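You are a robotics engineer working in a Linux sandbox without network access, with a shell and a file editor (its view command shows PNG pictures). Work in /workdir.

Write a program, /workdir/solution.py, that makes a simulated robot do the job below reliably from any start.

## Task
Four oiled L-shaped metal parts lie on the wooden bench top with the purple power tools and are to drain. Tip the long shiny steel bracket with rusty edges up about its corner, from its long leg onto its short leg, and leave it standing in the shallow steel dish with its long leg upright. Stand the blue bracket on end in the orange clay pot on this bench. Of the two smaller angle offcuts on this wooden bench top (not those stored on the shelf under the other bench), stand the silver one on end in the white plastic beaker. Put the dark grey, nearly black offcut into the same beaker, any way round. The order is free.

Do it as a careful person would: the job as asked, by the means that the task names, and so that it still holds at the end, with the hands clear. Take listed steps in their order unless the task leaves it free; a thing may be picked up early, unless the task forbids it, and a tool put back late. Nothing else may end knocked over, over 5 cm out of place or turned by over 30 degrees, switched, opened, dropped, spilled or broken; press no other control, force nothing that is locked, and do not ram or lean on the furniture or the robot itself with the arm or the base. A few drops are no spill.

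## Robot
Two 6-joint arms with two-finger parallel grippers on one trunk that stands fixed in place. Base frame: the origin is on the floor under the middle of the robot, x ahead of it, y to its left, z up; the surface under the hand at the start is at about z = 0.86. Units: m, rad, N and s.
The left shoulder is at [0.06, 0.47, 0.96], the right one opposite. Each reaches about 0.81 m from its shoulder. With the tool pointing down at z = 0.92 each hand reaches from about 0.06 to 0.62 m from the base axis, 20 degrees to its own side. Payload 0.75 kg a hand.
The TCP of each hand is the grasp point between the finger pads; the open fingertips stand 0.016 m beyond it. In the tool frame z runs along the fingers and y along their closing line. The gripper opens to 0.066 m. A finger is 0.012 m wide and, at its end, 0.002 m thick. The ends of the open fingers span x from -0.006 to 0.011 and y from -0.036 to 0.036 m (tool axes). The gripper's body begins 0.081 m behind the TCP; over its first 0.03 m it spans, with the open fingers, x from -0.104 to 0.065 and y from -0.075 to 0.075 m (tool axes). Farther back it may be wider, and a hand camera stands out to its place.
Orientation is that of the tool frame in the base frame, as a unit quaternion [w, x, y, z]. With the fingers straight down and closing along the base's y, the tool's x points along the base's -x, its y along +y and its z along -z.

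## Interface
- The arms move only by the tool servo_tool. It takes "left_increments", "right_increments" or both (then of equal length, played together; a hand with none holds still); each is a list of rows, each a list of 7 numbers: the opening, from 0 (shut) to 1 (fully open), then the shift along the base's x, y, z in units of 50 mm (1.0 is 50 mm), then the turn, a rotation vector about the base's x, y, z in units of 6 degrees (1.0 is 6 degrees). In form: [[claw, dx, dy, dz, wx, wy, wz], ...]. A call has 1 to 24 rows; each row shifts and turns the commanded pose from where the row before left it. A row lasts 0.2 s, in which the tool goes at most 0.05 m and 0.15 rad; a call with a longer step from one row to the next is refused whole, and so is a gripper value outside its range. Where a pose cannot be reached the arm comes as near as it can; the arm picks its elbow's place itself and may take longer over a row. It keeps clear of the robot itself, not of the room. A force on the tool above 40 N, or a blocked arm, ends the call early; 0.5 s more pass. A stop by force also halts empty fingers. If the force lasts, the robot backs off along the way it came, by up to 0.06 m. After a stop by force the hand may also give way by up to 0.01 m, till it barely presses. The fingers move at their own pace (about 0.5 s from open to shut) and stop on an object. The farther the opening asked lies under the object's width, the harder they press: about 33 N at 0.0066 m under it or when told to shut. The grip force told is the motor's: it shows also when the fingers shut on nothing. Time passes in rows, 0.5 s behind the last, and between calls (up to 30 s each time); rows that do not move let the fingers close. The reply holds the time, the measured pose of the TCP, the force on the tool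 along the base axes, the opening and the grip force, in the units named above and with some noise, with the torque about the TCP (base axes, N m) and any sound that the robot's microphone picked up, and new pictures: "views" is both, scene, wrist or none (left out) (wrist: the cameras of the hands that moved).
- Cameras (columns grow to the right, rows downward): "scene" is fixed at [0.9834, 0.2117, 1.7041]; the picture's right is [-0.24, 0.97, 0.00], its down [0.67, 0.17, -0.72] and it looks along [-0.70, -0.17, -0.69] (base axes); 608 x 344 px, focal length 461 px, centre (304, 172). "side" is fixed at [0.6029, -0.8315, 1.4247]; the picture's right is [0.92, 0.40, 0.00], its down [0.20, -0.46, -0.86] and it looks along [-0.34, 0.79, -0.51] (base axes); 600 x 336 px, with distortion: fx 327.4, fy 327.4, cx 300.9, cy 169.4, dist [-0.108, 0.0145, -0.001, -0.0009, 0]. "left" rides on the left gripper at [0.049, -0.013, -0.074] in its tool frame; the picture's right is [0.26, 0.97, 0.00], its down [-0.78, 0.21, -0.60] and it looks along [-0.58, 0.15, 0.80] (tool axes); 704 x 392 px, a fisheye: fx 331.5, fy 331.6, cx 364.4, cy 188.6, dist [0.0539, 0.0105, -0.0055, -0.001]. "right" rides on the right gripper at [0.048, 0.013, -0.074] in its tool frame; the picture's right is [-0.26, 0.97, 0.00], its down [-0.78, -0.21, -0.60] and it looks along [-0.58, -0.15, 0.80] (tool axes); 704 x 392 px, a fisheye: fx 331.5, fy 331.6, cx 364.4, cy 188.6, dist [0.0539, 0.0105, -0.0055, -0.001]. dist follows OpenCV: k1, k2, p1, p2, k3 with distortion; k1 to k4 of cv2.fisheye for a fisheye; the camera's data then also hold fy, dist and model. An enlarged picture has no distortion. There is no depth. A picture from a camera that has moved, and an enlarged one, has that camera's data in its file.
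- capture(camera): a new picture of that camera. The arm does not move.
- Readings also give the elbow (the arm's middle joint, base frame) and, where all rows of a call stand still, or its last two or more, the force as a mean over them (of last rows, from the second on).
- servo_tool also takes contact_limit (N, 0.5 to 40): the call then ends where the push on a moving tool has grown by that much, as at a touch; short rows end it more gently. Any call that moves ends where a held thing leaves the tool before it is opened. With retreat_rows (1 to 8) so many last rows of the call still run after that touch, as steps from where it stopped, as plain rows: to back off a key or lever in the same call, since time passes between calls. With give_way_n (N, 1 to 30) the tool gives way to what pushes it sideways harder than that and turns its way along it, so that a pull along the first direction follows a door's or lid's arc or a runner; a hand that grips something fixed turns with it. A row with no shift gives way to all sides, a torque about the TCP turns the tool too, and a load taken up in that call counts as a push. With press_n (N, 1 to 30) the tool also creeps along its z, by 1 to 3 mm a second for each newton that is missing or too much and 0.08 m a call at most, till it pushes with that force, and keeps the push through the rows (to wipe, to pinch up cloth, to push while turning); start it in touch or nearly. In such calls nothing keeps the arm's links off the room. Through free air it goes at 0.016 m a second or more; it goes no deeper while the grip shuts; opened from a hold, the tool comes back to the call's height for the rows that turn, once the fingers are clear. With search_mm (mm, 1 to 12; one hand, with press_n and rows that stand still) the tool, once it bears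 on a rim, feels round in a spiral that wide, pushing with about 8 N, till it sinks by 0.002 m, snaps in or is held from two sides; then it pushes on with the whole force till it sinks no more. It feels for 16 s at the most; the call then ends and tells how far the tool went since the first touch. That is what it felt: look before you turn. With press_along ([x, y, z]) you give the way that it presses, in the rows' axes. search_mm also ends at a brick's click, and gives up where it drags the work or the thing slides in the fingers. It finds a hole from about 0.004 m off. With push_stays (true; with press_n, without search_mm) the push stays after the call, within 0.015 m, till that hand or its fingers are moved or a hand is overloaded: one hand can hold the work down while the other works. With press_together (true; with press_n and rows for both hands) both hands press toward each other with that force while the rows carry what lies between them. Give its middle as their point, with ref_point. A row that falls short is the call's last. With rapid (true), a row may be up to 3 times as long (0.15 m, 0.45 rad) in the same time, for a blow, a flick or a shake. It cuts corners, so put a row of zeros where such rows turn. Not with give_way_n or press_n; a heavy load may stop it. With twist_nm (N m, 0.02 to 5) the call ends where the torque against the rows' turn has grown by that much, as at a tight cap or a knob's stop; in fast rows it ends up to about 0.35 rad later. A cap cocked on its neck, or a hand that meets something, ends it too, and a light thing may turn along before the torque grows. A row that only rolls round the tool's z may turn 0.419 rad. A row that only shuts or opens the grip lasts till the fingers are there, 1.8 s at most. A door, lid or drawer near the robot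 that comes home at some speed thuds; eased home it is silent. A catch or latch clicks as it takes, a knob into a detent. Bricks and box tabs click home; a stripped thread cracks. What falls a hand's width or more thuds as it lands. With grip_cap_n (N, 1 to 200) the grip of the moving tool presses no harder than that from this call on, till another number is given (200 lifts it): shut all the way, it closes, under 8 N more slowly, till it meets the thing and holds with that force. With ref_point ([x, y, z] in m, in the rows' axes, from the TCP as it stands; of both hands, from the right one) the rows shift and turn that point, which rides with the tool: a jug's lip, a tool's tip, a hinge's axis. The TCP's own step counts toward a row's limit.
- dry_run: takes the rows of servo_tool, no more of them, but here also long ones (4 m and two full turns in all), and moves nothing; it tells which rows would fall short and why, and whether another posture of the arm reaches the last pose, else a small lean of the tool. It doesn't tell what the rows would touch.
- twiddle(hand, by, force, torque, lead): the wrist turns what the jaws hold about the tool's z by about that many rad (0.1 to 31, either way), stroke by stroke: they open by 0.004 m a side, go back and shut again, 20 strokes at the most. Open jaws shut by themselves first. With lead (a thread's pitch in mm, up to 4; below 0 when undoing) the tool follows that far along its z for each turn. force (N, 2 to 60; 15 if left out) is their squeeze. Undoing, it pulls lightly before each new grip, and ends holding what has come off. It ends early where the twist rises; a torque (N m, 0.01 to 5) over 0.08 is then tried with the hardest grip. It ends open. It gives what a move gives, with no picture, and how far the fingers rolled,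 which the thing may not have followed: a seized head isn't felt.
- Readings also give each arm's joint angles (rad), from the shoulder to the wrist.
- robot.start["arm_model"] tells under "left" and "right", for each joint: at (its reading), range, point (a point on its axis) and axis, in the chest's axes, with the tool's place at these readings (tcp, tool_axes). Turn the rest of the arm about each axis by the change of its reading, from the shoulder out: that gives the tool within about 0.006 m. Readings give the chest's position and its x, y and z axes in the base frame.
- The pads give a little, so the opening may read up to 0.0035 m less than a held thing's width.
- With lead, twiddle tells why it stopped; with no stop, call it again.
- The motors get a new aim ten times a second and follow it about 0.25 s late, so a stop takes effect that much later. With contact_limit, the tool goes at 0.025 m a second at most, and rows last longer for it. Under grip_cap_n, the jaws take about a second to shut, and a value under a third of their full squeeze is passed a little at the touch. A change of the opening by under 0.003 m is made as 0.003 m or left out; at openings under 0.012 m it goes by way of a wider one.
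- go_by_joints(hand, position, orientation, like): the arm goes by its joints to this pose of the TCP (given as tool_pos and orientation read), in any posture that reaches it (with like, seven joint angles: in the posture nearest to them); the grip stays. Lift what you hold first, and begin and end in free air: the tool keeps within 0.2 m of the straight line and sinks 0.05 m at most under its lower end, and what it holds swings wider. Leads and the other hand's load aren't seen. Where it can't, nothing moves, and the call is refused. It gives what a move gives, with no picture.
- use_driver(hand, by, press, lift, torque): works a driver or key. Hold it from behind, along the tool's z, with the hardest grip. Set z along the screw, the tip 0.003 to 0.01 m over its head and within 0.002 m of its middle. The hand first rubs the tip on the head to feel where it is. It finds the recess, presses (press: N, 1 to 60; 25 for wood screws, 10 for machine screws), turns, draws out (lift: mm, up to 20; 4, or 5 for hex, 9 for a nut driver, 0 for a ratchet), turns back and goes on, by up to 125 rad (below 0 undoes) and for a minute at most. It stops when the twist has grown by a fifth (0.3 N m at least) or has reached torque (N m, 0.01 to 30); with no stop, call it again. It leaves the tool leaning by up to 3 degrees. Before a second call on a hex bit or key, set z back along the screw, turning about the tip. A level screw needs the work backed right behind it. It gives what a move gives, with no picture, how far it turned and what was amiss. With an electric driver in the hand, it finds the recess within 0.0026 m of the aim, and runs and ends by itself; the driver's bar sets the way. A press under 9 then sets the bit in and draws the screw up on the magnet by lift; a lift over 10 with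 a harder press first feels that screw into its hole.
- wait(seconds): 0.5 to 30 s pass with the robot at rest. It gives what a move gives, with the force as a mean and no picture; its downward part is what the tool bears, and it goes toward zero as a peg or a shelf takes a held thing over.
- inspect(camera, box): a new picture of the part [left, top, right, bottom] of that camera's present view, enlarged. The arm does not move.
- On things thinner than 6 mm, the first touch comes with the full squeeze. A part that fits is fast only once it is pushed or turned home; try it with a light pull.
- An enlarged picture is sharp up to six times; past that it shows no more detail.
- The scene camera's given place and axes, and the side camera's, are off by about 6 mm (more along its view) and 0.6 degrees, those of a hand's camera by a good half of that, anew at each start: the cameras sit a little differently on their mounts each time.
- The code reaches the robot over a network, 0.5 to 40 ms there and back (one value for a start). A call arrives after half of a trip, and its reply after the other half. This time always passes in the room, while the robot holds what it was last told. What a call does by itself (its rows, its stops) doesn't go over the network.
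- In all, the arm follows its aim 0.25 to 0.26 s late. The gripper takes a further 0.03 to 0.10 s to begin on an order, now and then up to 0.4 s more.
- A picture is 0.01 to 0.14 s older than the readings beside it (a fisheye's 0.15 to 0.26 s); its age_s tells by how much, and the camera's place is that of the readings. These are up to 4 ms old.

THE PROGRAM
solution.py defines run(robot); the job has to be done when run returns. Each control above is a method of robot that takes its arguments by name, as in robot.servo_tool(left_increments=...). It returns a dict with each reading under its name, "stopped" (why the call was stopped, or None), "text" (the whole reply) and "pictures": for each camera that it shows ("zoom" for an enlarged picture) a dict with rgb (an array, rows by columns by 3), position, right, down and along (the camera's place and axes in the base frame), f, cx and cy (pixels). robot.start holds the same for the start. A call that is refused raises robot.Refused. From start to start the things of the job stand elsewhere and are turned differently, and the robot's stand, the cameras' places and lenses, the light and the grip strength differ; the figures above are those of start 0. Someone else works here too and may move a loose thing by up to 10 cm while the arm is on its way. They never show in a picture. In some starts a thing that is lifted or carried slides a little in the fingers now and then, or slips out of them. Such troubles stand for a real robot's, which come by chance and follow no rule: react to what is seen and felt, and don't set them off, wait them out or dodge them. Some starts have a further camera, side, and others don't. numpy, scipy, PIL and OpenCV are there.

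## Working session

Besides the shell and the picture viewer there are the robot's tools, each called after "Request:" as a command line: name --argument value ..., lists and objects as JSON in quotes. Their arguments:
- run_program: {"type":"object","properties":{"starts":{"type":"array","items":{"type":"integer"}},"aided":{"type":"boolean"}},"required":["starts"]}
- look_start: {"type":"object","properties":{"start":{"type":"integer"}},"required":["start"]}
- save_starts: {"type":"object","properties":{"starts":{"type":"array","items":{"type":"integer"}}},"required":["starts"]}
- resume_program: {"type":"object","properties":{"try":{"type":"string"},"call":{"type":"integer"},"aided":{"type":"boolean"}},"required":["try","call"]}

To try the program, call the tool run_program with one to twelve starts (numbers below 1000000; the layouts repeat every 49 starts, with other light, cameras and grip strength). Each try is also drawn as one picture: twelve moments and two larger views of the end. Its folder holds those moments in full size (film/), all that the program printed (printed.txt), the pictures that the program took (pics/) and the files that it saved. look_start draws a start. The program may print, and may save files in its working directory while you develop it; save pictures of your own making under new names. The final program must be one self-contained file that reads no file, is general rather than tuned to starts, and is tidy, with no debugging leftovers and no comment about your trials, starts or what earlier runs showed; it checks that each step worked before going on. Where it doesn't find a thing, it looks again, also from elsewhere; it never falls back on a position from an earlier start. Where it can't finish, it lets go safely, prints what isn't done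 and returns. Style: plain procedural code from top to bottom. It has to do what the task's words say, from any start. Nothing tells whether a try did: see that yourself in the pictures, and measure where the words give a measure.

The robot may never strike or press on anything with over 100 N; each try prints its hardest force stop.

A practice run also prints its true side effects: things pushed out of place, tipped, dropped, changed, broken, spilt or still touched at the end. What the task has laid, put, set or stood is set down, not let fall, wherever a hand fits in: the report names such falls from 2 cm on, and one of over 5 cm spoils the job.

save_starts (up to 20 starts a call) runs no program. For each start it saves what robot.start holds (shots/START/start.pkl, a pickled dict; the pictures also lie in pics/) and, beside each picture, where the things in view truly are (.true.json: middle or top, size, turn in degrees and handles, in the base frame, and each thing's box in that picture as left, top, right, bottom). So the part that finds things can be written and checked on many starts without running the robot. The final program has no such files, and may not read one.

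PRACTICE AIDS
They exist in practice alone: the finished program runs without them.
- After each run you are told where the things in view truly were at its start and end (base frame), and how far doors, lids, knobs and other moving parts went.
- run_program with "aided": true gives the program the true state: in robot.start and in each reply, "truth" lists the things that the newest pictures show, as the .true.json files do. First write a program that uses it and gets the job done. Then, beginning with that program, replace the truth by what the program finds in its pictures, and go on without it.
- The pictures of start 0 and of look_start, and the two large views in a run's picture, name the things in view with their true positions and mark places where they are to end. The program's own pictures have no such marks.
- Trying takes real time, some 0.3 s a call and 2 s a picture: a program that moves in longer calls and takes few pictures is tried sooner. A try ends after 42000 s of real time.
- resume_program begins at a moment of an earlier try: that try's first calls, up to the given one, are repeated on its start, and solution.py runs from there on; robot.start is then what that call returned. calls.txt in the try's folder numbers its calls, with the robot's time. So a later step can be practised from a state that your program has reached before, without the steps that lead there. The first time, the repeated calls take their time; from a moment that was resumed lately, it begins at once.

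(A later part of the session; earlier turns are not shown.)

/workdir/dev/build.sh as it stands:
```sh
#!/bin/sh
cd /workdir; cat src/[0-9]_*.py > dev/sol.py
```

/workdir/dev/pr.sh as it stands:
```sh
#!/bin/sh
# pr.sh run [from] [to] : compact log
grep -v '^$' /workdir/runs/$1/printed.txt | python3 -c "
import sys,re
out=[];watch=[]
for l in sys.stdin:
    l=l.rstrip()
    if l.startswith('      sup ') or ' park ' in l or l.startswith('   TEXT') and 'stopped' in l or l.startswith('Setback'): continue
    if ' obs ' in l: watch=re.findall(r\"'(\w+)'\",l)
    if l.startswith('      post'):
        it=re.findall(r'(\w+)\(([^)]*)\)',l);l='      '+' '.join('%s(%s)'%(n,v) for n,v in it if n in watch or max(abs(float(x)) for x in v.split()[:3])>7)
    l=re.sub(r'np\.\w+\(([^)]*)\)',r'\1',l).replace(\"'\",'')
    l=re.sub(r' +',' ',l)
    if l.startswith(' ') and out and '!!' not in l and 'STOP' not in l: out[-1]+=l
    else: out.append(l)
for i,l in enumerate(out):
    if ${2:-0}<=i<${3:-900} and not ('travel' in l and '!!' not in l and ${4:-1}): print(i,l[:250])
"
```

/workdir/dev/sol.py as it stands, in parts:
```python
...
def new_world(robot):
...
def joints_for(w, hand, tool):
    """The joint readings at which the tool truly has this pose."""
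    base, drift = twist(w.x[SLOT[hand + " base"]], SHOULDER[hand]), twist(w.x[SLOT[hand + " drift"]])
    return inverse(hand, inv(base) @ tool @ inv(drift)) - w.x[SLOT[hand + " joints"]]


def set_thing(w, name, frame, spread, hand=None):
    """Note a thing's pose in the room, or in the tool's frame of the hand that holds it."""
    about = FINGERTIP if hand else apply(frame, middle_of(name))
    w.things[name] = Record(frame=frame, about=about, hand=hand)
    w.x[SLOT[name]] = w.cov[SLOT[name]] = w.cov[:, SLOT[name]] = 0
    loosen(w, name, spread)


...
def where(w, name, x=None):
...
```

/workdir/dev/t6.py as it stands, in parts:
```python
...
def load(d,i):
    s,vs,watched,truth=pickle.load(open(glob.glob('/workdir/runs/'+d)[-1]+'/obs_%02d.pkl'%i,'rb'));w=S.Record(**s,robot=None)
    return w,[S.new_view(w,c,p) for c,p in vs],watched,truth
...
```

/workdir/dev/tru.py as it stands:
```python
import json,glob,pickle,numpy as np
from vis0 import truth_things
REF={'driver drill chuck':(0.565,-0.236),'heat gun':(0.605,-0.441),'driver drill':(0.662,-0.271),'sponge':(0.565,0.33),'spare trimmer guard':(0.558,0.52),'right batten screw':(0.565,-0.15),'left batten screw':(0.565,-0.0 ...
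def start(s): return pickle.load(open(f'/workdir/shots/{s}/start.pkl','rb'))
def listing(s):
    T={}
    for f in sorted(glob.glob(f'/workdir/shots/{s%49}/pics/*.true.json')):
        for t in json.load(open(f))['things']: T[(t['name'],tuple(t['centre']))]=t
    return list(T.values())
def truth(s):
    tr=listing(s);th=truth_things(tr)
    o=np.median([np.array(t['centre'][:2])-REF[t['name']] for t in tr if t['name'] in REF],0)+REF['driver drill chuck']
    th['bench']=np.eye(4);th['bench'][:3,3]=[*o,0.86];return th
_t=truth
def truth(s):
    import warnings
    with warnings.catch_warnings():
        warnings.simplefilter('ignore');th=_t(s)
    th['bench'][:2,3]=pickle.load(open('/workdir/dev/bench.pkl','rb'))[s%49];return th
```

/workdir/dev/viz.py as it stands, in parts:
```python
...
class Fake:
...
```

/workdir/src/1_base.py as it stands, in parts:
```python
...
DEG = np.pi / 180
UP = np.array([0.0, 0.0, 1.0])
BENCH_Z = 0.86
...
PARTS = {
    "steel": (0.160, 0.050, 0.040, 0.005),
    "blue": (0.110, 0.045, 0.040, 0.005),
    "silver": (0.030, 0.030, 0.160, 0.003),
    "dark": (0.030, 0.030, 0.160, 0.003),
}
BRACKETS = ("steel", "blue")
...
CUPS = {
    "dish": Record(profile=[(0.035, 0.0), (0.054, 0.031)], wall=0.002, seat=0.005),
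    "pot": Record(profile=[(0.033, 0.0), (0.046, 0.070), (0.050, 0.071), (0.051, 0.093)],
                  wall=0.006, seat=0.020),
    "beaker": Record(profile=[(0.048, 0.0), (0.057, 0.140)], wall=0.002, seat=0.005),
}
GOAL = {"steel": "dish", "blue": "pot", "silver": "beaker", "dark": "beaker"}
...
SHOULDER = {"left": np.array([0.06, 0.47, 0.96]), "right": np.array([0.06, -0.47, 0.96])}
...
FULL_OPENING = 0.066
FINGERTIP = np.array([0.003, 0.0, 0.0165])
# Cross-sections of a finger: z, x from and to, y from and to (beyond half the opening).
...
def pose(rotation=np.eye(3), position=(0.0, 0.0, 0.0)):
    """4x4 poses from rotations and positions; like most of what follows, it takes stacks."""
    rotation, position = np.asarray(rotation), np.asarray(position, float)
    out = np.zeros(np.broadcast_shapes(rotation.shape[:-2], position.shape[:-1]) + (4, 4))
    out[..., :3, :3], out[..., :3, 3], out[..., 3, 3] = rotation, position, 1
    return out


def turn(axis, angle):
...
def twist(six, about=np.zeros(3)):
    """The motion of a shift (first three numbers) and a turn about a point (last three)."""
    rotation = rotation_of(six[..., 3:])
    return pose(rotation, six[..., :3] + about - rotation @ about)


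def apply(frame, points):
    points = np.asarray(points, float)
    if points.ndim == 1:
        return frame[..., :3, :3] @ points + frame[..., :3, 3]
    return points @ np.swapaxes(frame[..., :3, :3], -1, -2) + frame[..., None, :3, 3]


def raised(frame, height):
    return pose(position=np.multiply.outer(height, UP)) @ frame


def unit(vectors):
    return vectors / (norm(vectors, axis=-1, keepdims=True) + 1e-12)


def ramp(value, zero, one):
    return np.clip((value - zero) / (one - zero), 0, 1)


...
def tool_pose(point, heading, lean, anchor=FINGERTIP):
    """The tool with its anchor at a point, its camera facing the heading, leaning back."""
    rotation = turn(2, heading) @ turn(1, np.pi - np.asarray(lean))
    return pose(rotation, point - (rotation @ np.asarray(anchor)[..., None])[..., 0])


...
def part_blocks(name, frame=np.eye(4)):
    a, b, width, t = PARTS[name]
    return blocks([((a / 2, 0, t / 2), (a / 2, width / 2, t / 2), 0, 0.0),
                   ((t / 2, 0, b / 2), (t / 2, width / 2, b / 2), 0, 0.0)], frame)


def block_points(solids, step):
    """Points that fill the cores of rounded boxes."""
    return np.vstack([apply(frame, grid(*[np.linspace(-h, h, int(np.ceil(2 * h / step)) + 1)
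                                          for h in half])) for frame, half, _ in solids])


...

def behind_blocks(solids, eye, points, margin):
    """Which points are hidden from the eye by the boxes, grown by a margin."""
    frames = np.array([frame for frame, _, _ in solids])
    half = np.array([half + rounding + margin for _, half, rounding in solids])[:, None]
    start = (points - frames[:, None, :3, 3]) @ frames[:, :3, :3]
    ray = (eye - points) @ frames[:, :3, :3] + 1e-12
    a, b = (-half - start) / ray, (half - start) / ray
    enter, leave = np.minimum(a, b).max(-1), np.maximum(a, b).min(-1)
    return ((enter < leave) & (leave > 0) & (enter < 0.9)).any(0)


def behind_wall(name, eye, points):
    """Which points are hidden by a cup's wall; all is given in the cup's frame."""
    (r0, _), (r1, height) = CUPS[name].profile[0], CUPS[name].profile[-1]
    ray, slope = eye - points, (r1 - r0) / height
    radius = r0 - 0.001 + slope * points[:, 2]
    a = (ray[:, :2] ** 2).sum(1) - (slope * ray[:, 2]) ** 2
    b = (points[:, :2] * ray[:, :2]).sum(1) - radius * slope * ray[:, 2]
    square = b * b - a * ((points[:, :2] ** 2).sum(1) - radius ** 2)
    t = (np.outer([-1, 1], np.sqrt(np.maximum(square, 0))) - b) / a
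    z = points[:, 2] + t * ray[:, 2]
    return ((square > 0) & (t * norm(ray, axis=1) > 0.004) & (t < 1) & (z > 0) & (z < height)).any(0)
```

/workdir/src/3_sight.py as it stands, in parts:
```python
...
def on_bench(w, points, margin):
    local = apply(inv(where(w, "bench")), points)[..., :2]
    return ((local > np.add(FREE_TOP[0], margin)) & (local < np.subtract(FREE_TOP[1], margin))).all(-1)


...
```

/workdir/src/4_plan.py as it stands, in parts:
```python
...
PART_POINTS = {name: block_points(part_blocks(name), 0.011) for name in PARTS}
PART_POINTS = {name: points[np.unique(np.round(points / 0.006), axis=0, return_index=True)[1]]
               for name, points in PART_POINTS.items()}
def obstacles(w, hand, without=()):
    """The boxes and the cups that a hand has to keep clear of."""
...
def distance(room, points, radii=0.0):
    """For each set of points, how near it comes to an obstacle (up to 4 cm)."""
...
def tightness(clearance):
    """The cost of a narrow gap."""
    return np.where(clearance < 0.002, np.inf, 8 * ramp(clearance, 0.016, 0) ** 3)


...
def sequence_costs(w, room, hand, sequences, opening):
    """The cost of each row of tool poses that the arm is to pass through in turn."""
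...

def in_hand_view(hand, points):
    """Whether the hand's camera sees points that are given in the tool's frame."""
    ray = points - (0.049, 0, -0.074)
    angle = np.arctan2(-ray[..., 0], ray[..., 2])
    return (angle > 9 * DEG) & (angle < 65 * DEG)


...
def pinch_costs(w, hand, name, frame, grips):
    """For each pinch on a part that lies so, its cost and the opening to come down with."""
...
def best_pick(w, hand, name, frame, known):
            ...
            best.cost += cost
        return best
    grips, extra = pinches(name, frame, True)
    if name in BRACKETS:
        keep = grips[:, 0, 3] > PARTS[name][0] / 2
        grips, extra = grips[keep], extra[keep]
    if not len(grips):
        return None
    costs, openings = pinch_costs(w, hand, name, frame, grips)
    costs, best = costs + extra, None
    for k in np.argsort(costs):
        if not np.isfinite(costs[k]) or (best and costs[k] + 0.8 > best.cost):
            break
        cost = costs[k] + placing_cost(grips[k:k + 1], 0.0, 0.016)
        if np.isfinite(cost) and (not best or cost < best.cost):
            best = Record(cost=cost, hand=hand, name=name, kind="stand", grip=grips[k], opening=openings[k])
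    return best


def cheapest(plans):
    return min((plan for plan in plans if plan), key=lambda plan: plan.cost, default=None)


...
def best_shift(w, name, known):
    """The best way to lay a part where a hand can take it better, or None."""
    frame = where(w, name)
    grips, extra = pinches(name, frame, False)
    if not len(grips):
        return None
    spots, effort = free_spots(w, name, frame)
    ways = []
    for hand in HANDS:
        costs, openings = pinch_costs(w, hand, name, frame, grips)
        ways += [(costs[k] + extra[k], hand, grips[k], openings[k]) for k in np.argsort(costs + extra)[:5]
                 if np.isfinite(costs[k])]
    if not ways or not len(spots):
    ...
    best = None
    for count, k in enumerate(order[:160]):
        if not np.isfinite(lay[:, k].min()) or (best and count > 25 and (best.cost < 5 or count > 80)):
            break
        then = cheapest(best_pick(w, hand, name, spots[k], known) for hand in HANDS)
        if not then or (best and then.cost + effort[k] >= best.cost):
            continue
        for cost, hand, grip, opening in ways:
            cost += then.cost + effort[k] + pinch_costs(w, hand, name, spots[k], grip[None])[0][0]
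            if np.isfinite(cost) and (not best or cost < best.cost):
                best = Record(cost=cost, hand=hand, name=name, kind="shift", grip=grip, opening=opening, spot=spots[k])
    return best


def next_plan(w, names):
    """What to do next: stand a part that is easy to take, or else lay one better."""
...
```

View /tmp/a.png

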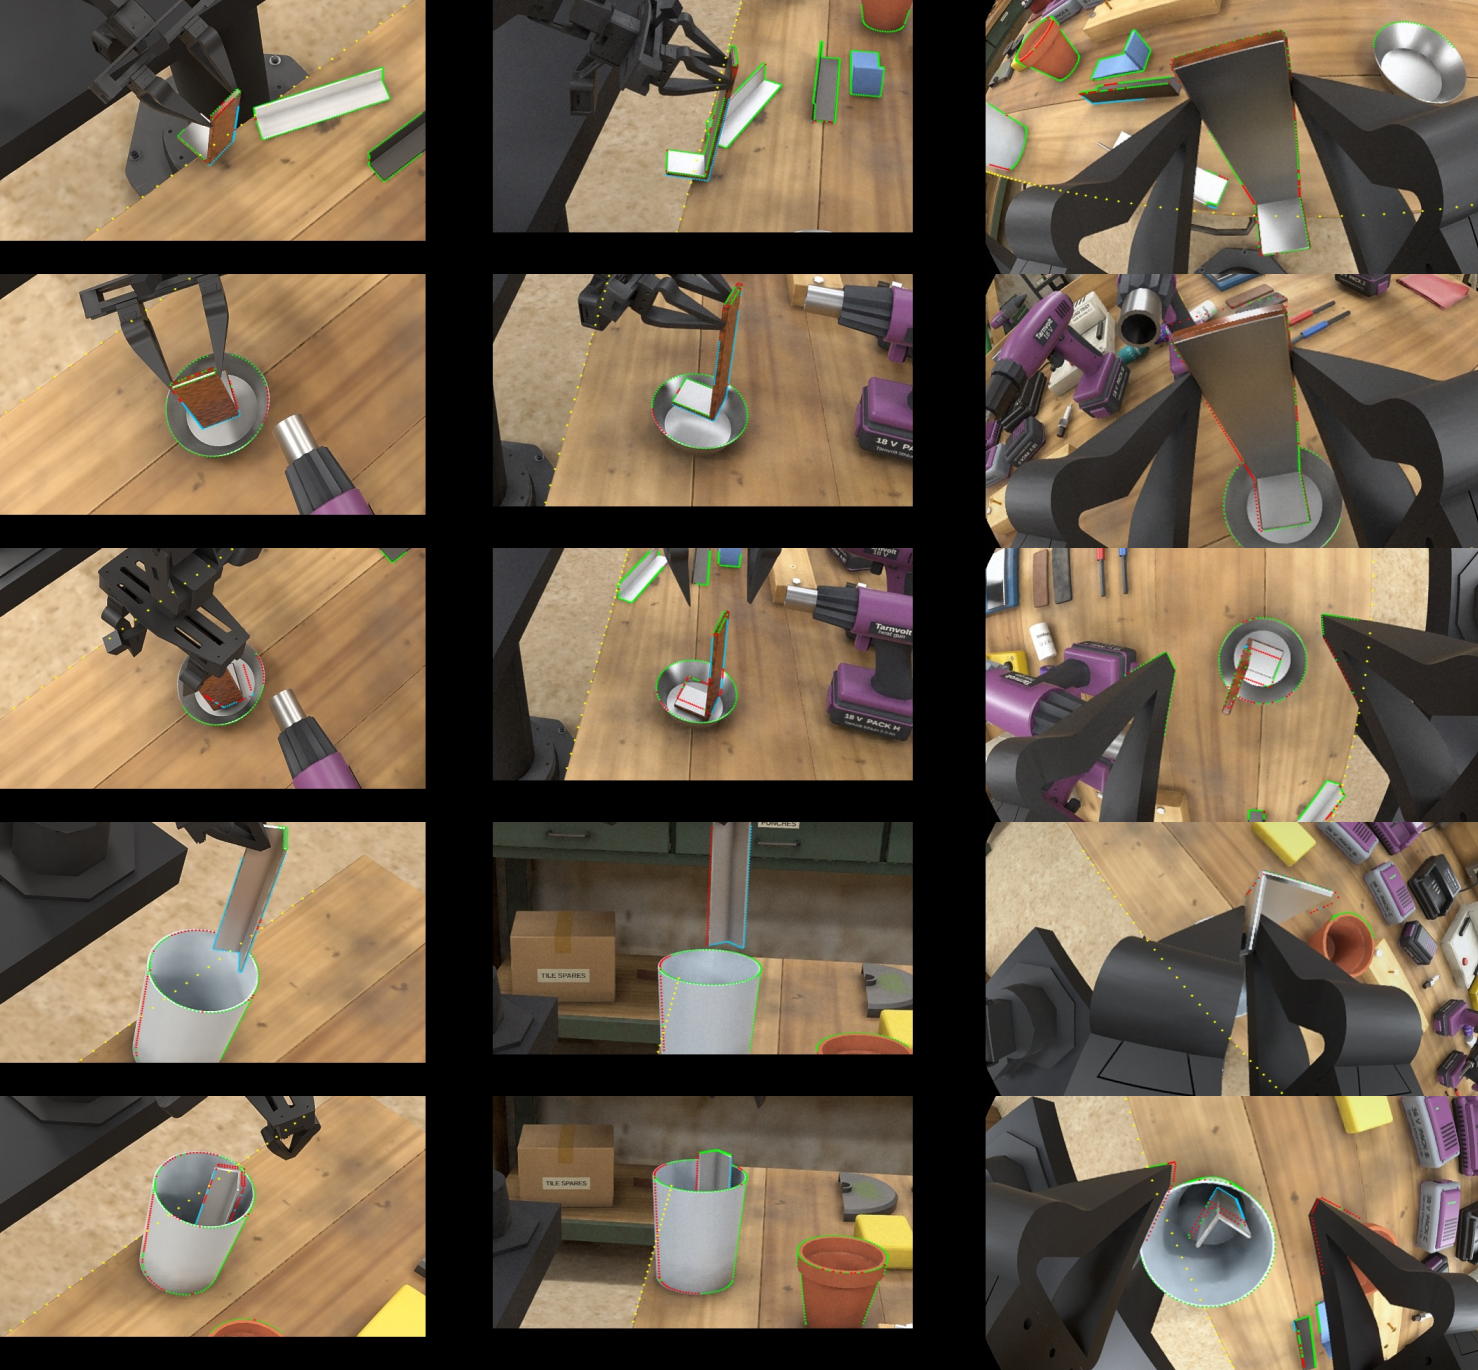

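```bash
cd /workdir
python - <<'E'
p='src/4_plan.py';s=open(p).read()
a=s.index('def in_hand_view(');b=s.index('def cheapest(')
s=s[:a]+'''def in_hand_view(points):
    """Whether a hand's camera sees points that are given in the tool's frame."""
    ray = points - HAND_CAMERA
    angle = np.arctan2(-ray[..., 0], ray[..., 2])
    return (angle > 9 * DEG) & (angle < 65 * DEG)


# ---------------------------------------------------------------- grips and placings

def foot_frame(name, gripped):
    """A frame in the middle of the end that a part will stand on, with z toward the grip."""
    _, b, width, _ = PARTS[name]
    if name in BRACKETS:
        return pose(turn(1, np.pi / 2), (0, 0, b / 2))
    end = np.sign(gripped[1])
    return pose(turn(0, -end * np.pi / 2), (0.013, -end * width / 2, 0.013))


def hover_height(cup):
    return CUPS[cup].profile[-1][1] - CUPS[cup].seat + (0.016 if cup == "dish" else 0.025)


def release_opening(width):
    return min(width + (0.026 if width > 0.01 else 0.013), FULL_OPENING)


def withdrawn(tools):
    """Where the opened hand goes from a part that it has stood up."""
    return raised(tools @ pose(position=(0, 0, -0.03)), 0.025)


def placings(w, hand, name, grips, width):
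    """For each grip on one end of a part, the cost of the best way to stand the part in its
    cup, and the part's pose there in the cup's frame."""
    cup, foot = GOAL[name], foot_frame(name, grips[0, :3, 3])
    offsets = 0.021 * turn(2, np.arange(8) * np.pi / 4)[..., 0] if cup == "beaker" else np.zeros((1, 3))
    feet = pose(turn(2, np.arange(0, 360, 10) * DEG)[:, None], offsets + CUPS[cup].seat * UP)
    stood = feet.reshape(-1, 4, 4) @ inv(foot)
    parts, lift = where(w, cup) @ stood, hover_height(cup)
    room = obstacles(w, None, [name] + [cup] * (name in BRACKETS))
    fit = np.min([distance(room, apply(raised(parts, h), PART_POINTS[name])) for h in (0, lift / 2, lift)], 0)
    costs = tightness(fit + (0.004 if cup == "beaker" else 0))[:, None]
    costs = costs + 1.5 * ~in_hand_view(apply(inv(grips), foot[:3, 3]))
    good = np.isfinite(costs)
    if good.any():
        tools = (parts[:, None] @ grips)[good]
        sequences = np.stack([raised(tools, lift), raised(tools, lift / 2), tools, withdrawn(tools)], 1)
        costs[good] += sequence_costs(w, obstacles(w, None, [name]), hand, sequences, release_opening(width))
        costs[good] += 0.08 * np.abs(joints_for(w, hand, tools) - w.arms[hand].aim).sum(-1)
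    return costs.min(0), stood[costs.argmin(0)]


def pinches(name, frame, for_standing):
    """Grips on the faces of a leg that points up, as the tool's poses in the part's frame,
    and their costs. To stand a part on end, it is taken at one end with the hand leaning."""
    found = []
    for leg, normal in enumerate((2, 0)):
        if abs(frame[2, normal]) > 0.25:
            continue
        corners = apply(frame, block_points(part_blocks(name)[leg:leg + 1], 1))
        for sign in (-1, 1):
            inward = sign * unit(np.cross(UP, frame[:3, normal]))
            span, top = corners @ inward, corners[:, 2].max()
            for lean in np.arange(15, 51, 5) * DEG if for_standing else np.arange(-45, 51, 15) * DEG:
                depth = min(np.ptp(corners[:, 2]) - 0.009, 0.026) - 0.0055 * abs(np.sin(lean))
                if for_standing:
                    options = [(span.min() + inset + 0.012 * np.sin(lean), cost + 1.5 * ramp(lean, 40 * DEG, 10 * DEG))
                               for inset, cost in ((0.015, 0.0), (0.009, 0.7))]
                else:
                    options = [(span.mean() + share * np.ptp(span) + 0.01 * np.sin(lean), abs(share) + lean ** 2)
                               for share in ((-0.3, 0, 0.3) if np.ptp(span) > 0.1 else (0,))]
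                for along, cost in options:
                    point = corners.mean(0) + (along - span.mean()) * inward
                    point[2] = top - depth
                    found.append((inv(frame) @ tool_pose(point, np.arctan2(inward[1], inward[0]), lean), cost))
    return np.array([grip for grip, _ in found]).reshape(-1, 4, 4), np.array([cost for _, cost in found])


def above(tools):
    """The pose from which a hand comes straight down onto a grip."""
    return raised(tools, np.maximum(BENCH_Z + 0.066 - apply(tools, FINGERTIP)[..., 2], 0.04))


def approach_costs(w, hand, name, frame, tools, width):
    """For each pose that grips a part that lies so, its cost and the opening to come down with."""
    room = obstacles(w, None, [name])
    room.solids += part_blocks(name, frame)
    sequences = np.stack([tools, raised(tools, 0.02), above(tools)], 1)
    openings = width + np.array([0.022, 0.013] if width > 0.01 else [0.027, 0.017])
    costs = np.array([sequence_costs(w, room, hand, sequences, opening) for opening in openings])
    return costs.min(0), openings[costs.argmin(0)]


def tipping_holds(name, frame):
    """Where the fingers can close across a part near one end, so that it swivels between them:
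    the point and the closing direction in the part's frame, the width there, and a cost."""
    a, _, width, t = PARTS[name]
    if name in BRACKETS:
        axis, across = ((0, 1, 0), width) if abs(frame[2, 1]) < 0.3 else ((0, 0, 1), t)
        return [((a - inset, 0, t / 2), axis, across, cost) for inset, cost in ((0.024, 0.0), (0.016, 0.3))]
    if frame[2, 0] < -0.5 and frame[2, 2] < -0.5:
        return [((a / 2, end * (width / 2 - 0.014), a / 2), unit(np.array([1, 0, -1])), a * np.sqrt(2), 0.0)
                for end in (-1, 1)]
    return []


def tipping_arc(name, frame, point, axis, slide, shares):
    """A part's poses as it is tipped upright about its far end, which may slide a little;
    the angles by which it has turned then, and the direction in which it tips."""
    along, axis = frame[:3, :3] @ foot_frame(name, point)[:3, 2], unit(frame[:3, :3] @ axis * (1, 1, 0))
    axis = axis if axis @ np.cross(along, UP) > -0.1 else -axis
    ahead, corners = np.cross(axis, UP), apply(frame, block_points(part_blocks(name), 1))
    low = corners[corners[:, 2] < corners[:, 2].min() + 0.0015]
    angles = np.asarray(shares) * np.arctan2(-along @ ahead, along[2])
    six = np.hstack([np.outer(slide * (np.cos(angles) - 1), ahead), np.outer(angles, axis)])
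    return twist(six, low[(low @ ahead).argmax()]) @ frame, angles, ahead


def swivel_point(lean, on_top):
    """The point between the fingers about which a part swivels; for one that lies flat on
    the top, it is at the corner of the fingertips that touches the top."""
    return FINGERTIP + np.multiply.outer(on_top * np.tanh(lean / (8 * DEG)), (0.004, 0, 0)) \\
        - (0, 0, 0.0025 if on_top else 0.007)


def tipping_tools(points, angles, ahead, facing, first, last):
    """The poses of the hand that tips a part, for stacks of first and last leans. The part
    swivels first, while its weight helps most; then the hand turns along with it."""
    first, last = np.asarray(first)[..., None], np.asarray(last)[..., None]
    leans = last + facing * np.minimum(angles[-1] - angles, facing * (first - last))
    anchor = swivel_point(first, points[0, 2] < BENCH_Z + 0.012)
    return tool_pose(points, np.arctan2(facing * ahead[1], facing * ahead[0]), leans, anchor)


def best_tipping(w, hand, name, frame, placing_costs):
    """The best way to tip a part upright and to carry it so into its cup, or None."""
    leans, room, best = np.arange(-60, 61, 10) * DEG, obstacles(w, None, [name]), None
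    for slide in (0.0, 0.04, 0.08):
        for point, axis, width, extra in tipping_holds(name, frame):
            parts, angles, ahead = tipping_arc(name, frame, point, axis, slide, np.linspace(0, 1, 7))
            gaps = distance(room, apply(np.concatenate([parts[2:], raised(parts[-1:], 0.02)]), PART_POINTS[name]))
            overhang = not on_bench(w, apply(parts[-1], foot_frame(name, point)[:3, 3]), 0.005)
            base = extra + tightness(gaps.min() + 0.004) + (20 * slide + 4 * overhang) * (1 if name == "steel" else 0.4)
            points = apply(parts, point)
            for facing in (1, -1):
                if base >= (best.cost if best else np.inf):
                    break
                ends = tipping_tools(points, angles, ahead, facing, leans, leans)
                finish = placing_costs(inv(parts[-1]) @ ends[:, -1], width)
                start, openings = approach_costs(w, hand, name, frame, ends[:, 0], width)
                swivel = angles[-1] - facing * (leans[:, None] - leans)
                costs = base + start[:, None] + finish + 0.5 * swivel + 2 * ramp(swivel, 50 * DEG, 90 * DEG) ** 2
                i, j = np.nonzero((costs < (best.cost if best else np.inf)) & (swivel > -5 * DEG)
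                                  & (swivel < angles[-1] + DEG) & (np.abs(leans) < 51 * DEG)[:, None])
                if not len(i):
                    continue
                tools = tipping_tools(points, angles, ahead, facing, leans[i], leans[j])
                sequences = np.concatenate([tools, raised(tools[:, -1:], 0.02)], 1)
                costs = costs[i, j] + sequence_costs(w, room, hand, sequences, width)
                k = costs.argmin()
                if costs[k] < (best.cost if best else np.inf):
                    best = Record(cost=costs[k], hand=hand, name=name, kind="tip", width=width,
                                  grip=inv(frame) @ tools[k, 0], opening=openings[i[k]], point=point, axis=axis,
                                  slide=slide, facing=facing, first=leans[i[k]], last=leans[j[k]])
    return best


def best_pick(w, hand, name, frame, known):
    """The best way for a hand to take a part that lies so and stand it in its cup, or None.
    The costs of placing are remembered in known."""
    def placing_costs(grips, width):
        key = (hand, name, *np.round(grips[0, :3, :3].ravel(), 1), *np.round(grips[0, :3, 3], 2))
        if key not in known:
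            known[key] = placings(w, hand, name, grips, width)[0]
        return known[key]

    if max(norm(place[:2, 3] - SHOULDER[hand][:2]) for place in (frame, where(w, GOAL[name]))) > 0.82:
        return None
    if tipping_holds(name, frame):
        return best_tipping(w, hand, name, frame, placing_costs)
    (grips, extra), width, best = pinches(name, frame, True), PARTS[name][3], None
    if not len(grips):
        return None
    costs, openings = approach_costs(w, hand, name, frame, frame @ grips, width)
    for k in np.argsort(costs + extra):
        if costs[k] + extra[k] + 0.8 >= (best.cost if best else np.inf):
            break
        cost = costs[k] + extra[k] + placing_costs(grips[k:k + 1], width)[0]
        if cost < (best.cost if best else np.inf):
            best = Record(cost=cost, hand=hand, name=name, kind="stand", width=width,
                          grip=grips[k], opening=openings[k])
    return best


'''+s[b:]
s=s.replace('''        costs, openings = pinch_costs(w, hand, name, frame, grips)
        ways''','''        costs, openings = approach_costs(w, hand, name, frame, frame @ grips, width)
        ways''')
s=s.replace('''    frame = where(w, name)
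    grips, extra = pinches(name, frame, False)
''','''    frame, width = where(w, name), PARTS[name][3]
    grips, extra = pinches(name, frame, False)
    extra = extra + 3 * (name == "steel")
''')
s=s.replace('pinch_costs(w, hand, name, spots[k], grip[None])[0][0]','approach_costs(w, hand, name, spots[k], spots[k:k + 1] @ grip, width)[0][0]')
s=s.replace('kind="shift", grip=grip, opening=opening, spot=spots[k])','kind="shift", width=width,\n                              grip=grip, opening=opening, spot=spots[k])')
open(p,'w').write(s)

p='src/1_base.py';s=open(p).read()
s=s.replace('FINGERTIP = np','HAND_CAMERA = np.array([0.049, 0.0, -0.074])\nFINGERTIP = np')
a=s.index('def behind_blocks(');b=s.index('def behind_wall(')
s=s[:a]+'''def behind_blocks(solids, eye, points, margin):
    """Which points are hidden from the eye by the boxes, grown by a margin."""
    back = inv(np.array([frame for frame, _, _ in solids]))[:, :3]
    half = np.array([half + rounding + margin for _, half, rounding in solids])[..., None]
    start = back[..., :3] @ points.T + back[..., 3:]
    ray = back[..., :3] @ (eye - points).T + 1e-12
    middle, reach = -start / ray, half / np.abs(ray)
    enter, leave = (middle - reach).max(1), (middle + reach).min(1)
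    return ((enter < leave) & (leave > 0) & (enter < 0.9)).any(0)


'''+s[b:]
open(p,'w').write(s)
E
sh dev/build.sh; cat > dev/plan49.py <<'E'
from viz import *
import tru,time
def world(s):
    st=tru.start(s);w=S.new_world(Fake(st))
    for n,T in tru.truth(s).items(): S.set_thing(w,n,T,[0]*6)
    return w
def sim(s,w=None):
    w=w or world(s)
    left=list(S.PARTS);out=[];t=time.time()
    for k in range(10):
        if not left: break
        p=S.next_plan(w,left)
        if not p: out.append('NONE:'+','.join(left));break
        if p.kind=='shift': S.set_thing(w,p.name,p.spot,[0]*6);out.append('SHIFT %s %s %.1f'%(p.name,p.hand[0],p.cost));continue
        if p.kind=='tip':
            F=S.where(w,p.name);parts,an,ah=S.tipping_arc(p.name,F,p.point,p.axis,p.slide,[0,1.]);T=S.tipping_tools(S.apply(parts,p.point),an,ah,p.facing,p.first,p.last)[-1];g=S.inv(parts[-1])@T
            d='f%d %d>%d s%d'%(p.facing,round(p.first/S.DEG),round(p.last/S.DEG),p.slide*100)
        else: g=p.grip;d='l%d'%round(np.degrees(np.arccos(-p.grip[2,2])))
        c,stood=S.placings(w,p.hand,p.name,g[None],p.width)
        if not np.isfinite(c[0]): out.append('NOPLACE '+p.name);break
        S.set_thing(w,p.name,S.where(w,S.GOAL[p.name])@stood[0],[0]*6);left.remove(p.name);out.append('%s %s %.1f/%.1f %s'%(p.name,p.hand[0],p.cost,c[0],d))
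    print(s,'%.0fs'%(time.time()-t),' | '.join(out),flush=True);return w
if __name__=='__main__':
    for s in eval(sys.argv[1]): sim(s)
E
cd dev; python - <<'E'
import pickle,numpy as np
b=pickle.load(open('bench.pkl','rb'));b[7]=np.array([0.665,-0.036]);pickle.dump(b,open('bench.pkl','wb'))
E
grep -h 'chuck' ../shots/7/pics/*.true.json | head -0; python - <<'E'
import tru
print([(t['name'],t['centre']) for t in tru.listing(7) if 'chuck' in t['name'] or t['name']=='heat gun'])
E
export OMP_NUM_THREADS=1 OPENBLAS_NUM_THREADS=1; (timeout 560 python plan49.py 'range(0,49,2)' > /tmp/p1.txt 2>&1 &) ; timeout 560 python plan49.py 'range(1,49,2)' > /tmp/p2.txt 2>&1; sleep 10; sort -n /tmp/p1.txt /tmp/p2.txt
```

```text
[]
0 16s steel r 0.7/0.3 f1 40>-30 s0 | dark r 3.0/1.0 l40 | silver r 4.4/1.2 l30 | SHIFT blue r 4.6 | blue l 2.1/0.8 f1 -30>-60 s0
1 5s silver l 2.3/0.4 l45 | steel r 2.5/0.3 f1 0>-60 s8 | SHIFT dark r 6.8 | dark l 2.5/0.6 l45 | NONE:blue
2 21s dark l 3.5/1.0 l30 | steel r 3.9/1.8 f-1 30>40 s0 | SHIFT blue r 3.1 | blue l 2.5/0.2 f1 30>10 s8 | SHIFT silver r 6.8 | silver l 2.6/0.7 l45
3 4s steel r 1.4/0.3 f1 -20>-60 s0 | silver l 2.3/0.4 l45 | dark l 2.5/0.6 l45 | SHIFT blue r 4.1 | blue l 2.2/0.8 f1 40>20 s0
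4 15s dark l 2.4/0.4 l45 | steel r 4.9/0.3 f-1 -40>-40 s0 | SHIFT blue l 2.5 | blue l 1.6/0.3 f1 -20>-60 s4 | silver l 6.0/2.4 l20
5 5s steel r 1.6/0.3 f1 0>-60 s4 | dark l 3.4/1.0 l30 | silver l 3.9/0.8 l30 | SHIFT blue l 2.8 | blue l 2.2/0.3 f1 -30>-60 s8
6 21s blue l 2.5/0.6 f1 10>-30 s0 | steel r 3.0/0.1 f-1 -20>-10 s4 | silver l 5.7/1.7 l20 | SHIFT dark l 6.7 | dark l 2.4/0.5 l45
7 2s dark l 2.3/0.4 l40 | steel r 3.2/0.1 f1 30>10 s8 | silver l 3.3/1.1 l35 | blue l 8.9/0.6 f1 20>20 s8
8 5s dark l 2.3/0.4 l45 | silver l 2.7/0.7 l45 | SHIFT steel r 4.7 | steel r 0.9/0.3 f1 -10>-60 s0 | NONE:blue
9 4s blue l 1.2/0.3 f1 10>-50 s0 | dark l 2.3/0.4 l45 | silver l 3.6/1.4 l35 | SHIFT steel r 4.5 | steel r 0.9/0.3 f1 -10>-60 s0
10 3s steel r 1.4/0.3 f1 20>-60 s4 | dark l 2.4/0.4 l45 | silver l 2.7/0.4 l50 | SHIFT blue l 3.9 | blue l 2.7/0.7 f1 40>20 s8
11 21s steel r 1.6/0.2 f-1 -40>-20 s0 | SHIFT blue l 3.5 | blue l 1.5/2.2 f1 10>-60 s0 | SHIFT silver l 6.8 | silver l 2.4/0.4 l40 | SHIFT dark r 7.3 | dark l 2.4/0.4 l45
12 40s steel r 3.1/0.2 f1 -20>-30 s4 | SHIFT blue l 2.8 | blue l 1.8/0.2 f1 -10>-40 s4 | silver r 5.4/2.0 l25 | dark r 8.0/4.3 l20
13 22s steel r 1.6/0.2 f-1 -30>-10 s0 | dark l 3.4/0.9 l30 | SHIFT blue r 1.8 | blue r 1.4/1.4 f1 0>-60 s0 | SHIFT silver r 6.7 | silver l 2.6/0.7 l45
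14 8s silver l 2.3/0.3 l40 | steel r 2.9/0.7 f1 10>-10 s0 | dark l 3.1/0.9 l35 | SHIFT blue l 2.2 | blue l 1.4/0.4 f1 -20>-60 s0
15 6s steel r 0.9/0.3 f1 30>-20 s0 | dark l 2.3/0.4 l45 | silver l 2.4/0.5 l45 | SHIFT blue l 1.6 | blue l 0.8/0.4 f1 30>-60 s0
16 11s steel r 1.9/0.3 f1 -20>-60 s4 | blue l 2.7/0.6 f1 40>20 s8 | silver l 6.0/3.1 l20 | SHIFT dark l 6.8 | dark l 2.5/0.4 l50
17 21s steel r 1.6/0.3 f1 10>-60 s4 | silver l 2.7/0.5 l35 | SHIFT blue r 2.8 | blue l 1.7/0.2 f1 30>0 s4 | dark l 5.9/2.3 l20
18 5s steel r 2.2/0.3 f1 20>-60 s8 | dark l 2.4/0.4 l40 | silver l 4.0/1.8 l35 | SHIFT blue l 2.0 | blue l 1.4/1.3 f1 0>-60 s0
19 12s silver l 2.7/0.5 l35 | dark l 4.1/1.0 l30 | SHIFT blue l 4.2 | blue l 2.6/0.8 f1 -30>-60 s0 | SHIFT steel r 4.7 | steel r 0.9/0.3 f1 -20>-60 s0
20 20s steel r 0.7/0.1 f1 40>-10 s0 | blue l 3.0/0.2 f1 -20>-50 s8 | dark l 5.3/0.9 l30 | SHIFT silver l 6.8 | silver l 2.7/0.8 l45
21 6s steel r 0.8/0.3 f1 0>-60 s0 | silver l 2.3/0.4 l40 | dark l 3.2/1.0 l35 | SHIFT blue l 1.6 | blue l 0.8/0.4 f1 30>-60 s0
22 5s steel r 1.0/0.3 f1 -20>-60 s0 | silver l 2.4/0.4 l40 | dark l 3.5/1.3 l35 | SHIFT blue l 1.9 | blue l 1.2/0.3 f1 -10>-60 s0
23 7s steel r 1.5/0.3 f1 10>-60 s4 | dark l 2.3/0.3 l45 | silver l 2.7/0.3 l50 | SHIFT blue l 2.0 | blue l 1.3/0.3 f1 -20>-60 s0
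24 7s steel r 1.6/0.2 f-1 -30>-10 s0 | dark l 2.3/0.4 l45 | silver l 4.0/0.9 l30 | SHIFT blue l 2.8 | blue l 2.2/0.3 f1 -30>-60 s8
25 22s steel r 1.6/0.2 f1 -10>-60 s4 | silver l 5.3/2.1 l25 | SHIFT blue l 3.3 | blue l 2.0/0.8 f1 0>-30 s4 | SHIFT dark l 6.8 | dark l 2.5/0.5 l45
26 6s blue l 3.4/0.6 f1 40>20 s8 | steel r 3.6/1.8 f-1 40>60 s0 | silver l 4.8/2.1 l25 | SHIFT dark l 6.8 | dark l 2.5/0.6 l45
27 10s steel r 1.0/0.1 f-1 -40>-10 s0 | silver l 3.6/0.9 l30 | blue l 4.9/2.2 f-1 10>40 s4 | SHIFT dark l 6.6 | dark l 2.5/0.5 l45
28 21s silver l 2.3/0.4 l40 | dark l 2.6/0.7 l45 | SHIFT blue l 2.0 | blue l 1.2/0.3 f1 -10>-60 s0 | SHIFT steel r 6.3 | steel r 0.8/0.3 f1 0>-60 s0
29 37s steel r 0.8/1.2 f1 40>-20 s0 | SHIFT blue l 1.5 | blue l 1.2/0.2 f1 10>-30 s0 | dark r 6.5/3.1 l25 | silver r 8.1/4.4 l20
30 1s silver l 2.7/0.5 l35 | dark l 2.4/0.4 l50 | steel r 4.1/1.8 f-1 40>50 s0 | NONE:blue
31 14s steel r 1.0/0.3 f1 -10>-60 s0 | SHIFT dark r 6.7 | dark l 2.3/0.4 l40 | SHIFT silver l 6.8 | silver l 2.4/0.4 l45 | NONE:blue
32 1s blue l 1.5/0.3 f1 -10>-40 s0 | dark l 2.3/0.3 l40 | steel r 2.7/1.8 f-1 30>60 s0 | silver l 3.2/1.0 l35
33 4s silver l 2.3/0.4 l40 | steel r 2.6/0.4 f1 -20>-60 s4 | SHIFT dark l 6.6 | dark l 2.4/0.5 l45 | NONE:blue
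34 41s steel r 2.1/0.2 f1 30>-60 s8 | SHIFT blue l 2.3 | blue l 1.1/0.3 f1 40>-20 s0 | dark r 5.9/2.5 l25 | SHIFT silver r 7.0 | silver l 2.5/0.5 l50
35 8s steel r 1.1/0.1 f1 20>-10 s0 | silver l 2.3/0.4 l45 | dark l 2.4/0.4 l45 | SHIFT blue l 2.0 | blue l 1.0/0.3 f1 40>-40 s0
36 32s steel r 0.5/0.3 f1 30>-60 s0 | SHIFT blue l 2.1 | blue l 0.8/0.4 f1 30>-60 s0 | dark r 5.6/2.2 l25 | silver r 7.9/4.3 l20
37 16s steel r 2.8/0.2 f1 20>-10 s8 | dark r 4.5/1.3 l30 | SHIFT blue r 2.5 | blue r 1.1/0.4 f1 10>-60 s0 | silver r 6.6/2.9 l20
38 21s dark l 2.4/0.4 l45 | steel r 4.4/1.8 f-1 40>60 s0 | SHIFT blue r 1.9 | blue l 1.3/0.3 f1 -20>-60 s0 | silver l 6.3/3.6 l25
39 7s dark l 2.4/0.5 l40 | silver l 6.0/2.3 l20 | blue l 6.5/0.6 f1 30>20 s8 | NONE:steel
41 18s steel r 3.2/1.9 f-1 40>60 s0 | dark l 5.1/1.5 l20 | SHIFT blue l 3.7 | blue l 2.5/0.5 f1 -30>-60 s4 | SHIFT silver l 6.8 | silver l 2.5/0.5 l50
43 7s steel r 0.9/0.1 f1 50>10 s0 | dark l 2.4/0.4 l45 | silver l 4.0/1.8 l35 | SHIFT blue l 2.0 | blue l 1.6/0.7 f1 0>-30 s0
45 24s steel r 3.2/0.1 f1 30>10 s8 | SHIFT blue l 2.9 | blue l 1.0/0.3 f1 40>-30 s0 | silver l 7.3/3.1 l15 | SHIFT dark l 6.6 | dark l 2.4/0.5 l45
47 12s silver l 2.3/0.3 l45 | steel r 2.7/0.3 f-1 -40>-30 s0 | SHIFT blue l 2.6 | blue l 1.5/0.3 f1 -30>-60 s0 | SHIFT dark l 6.7 | dark l 2.4/0.5 l45
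```

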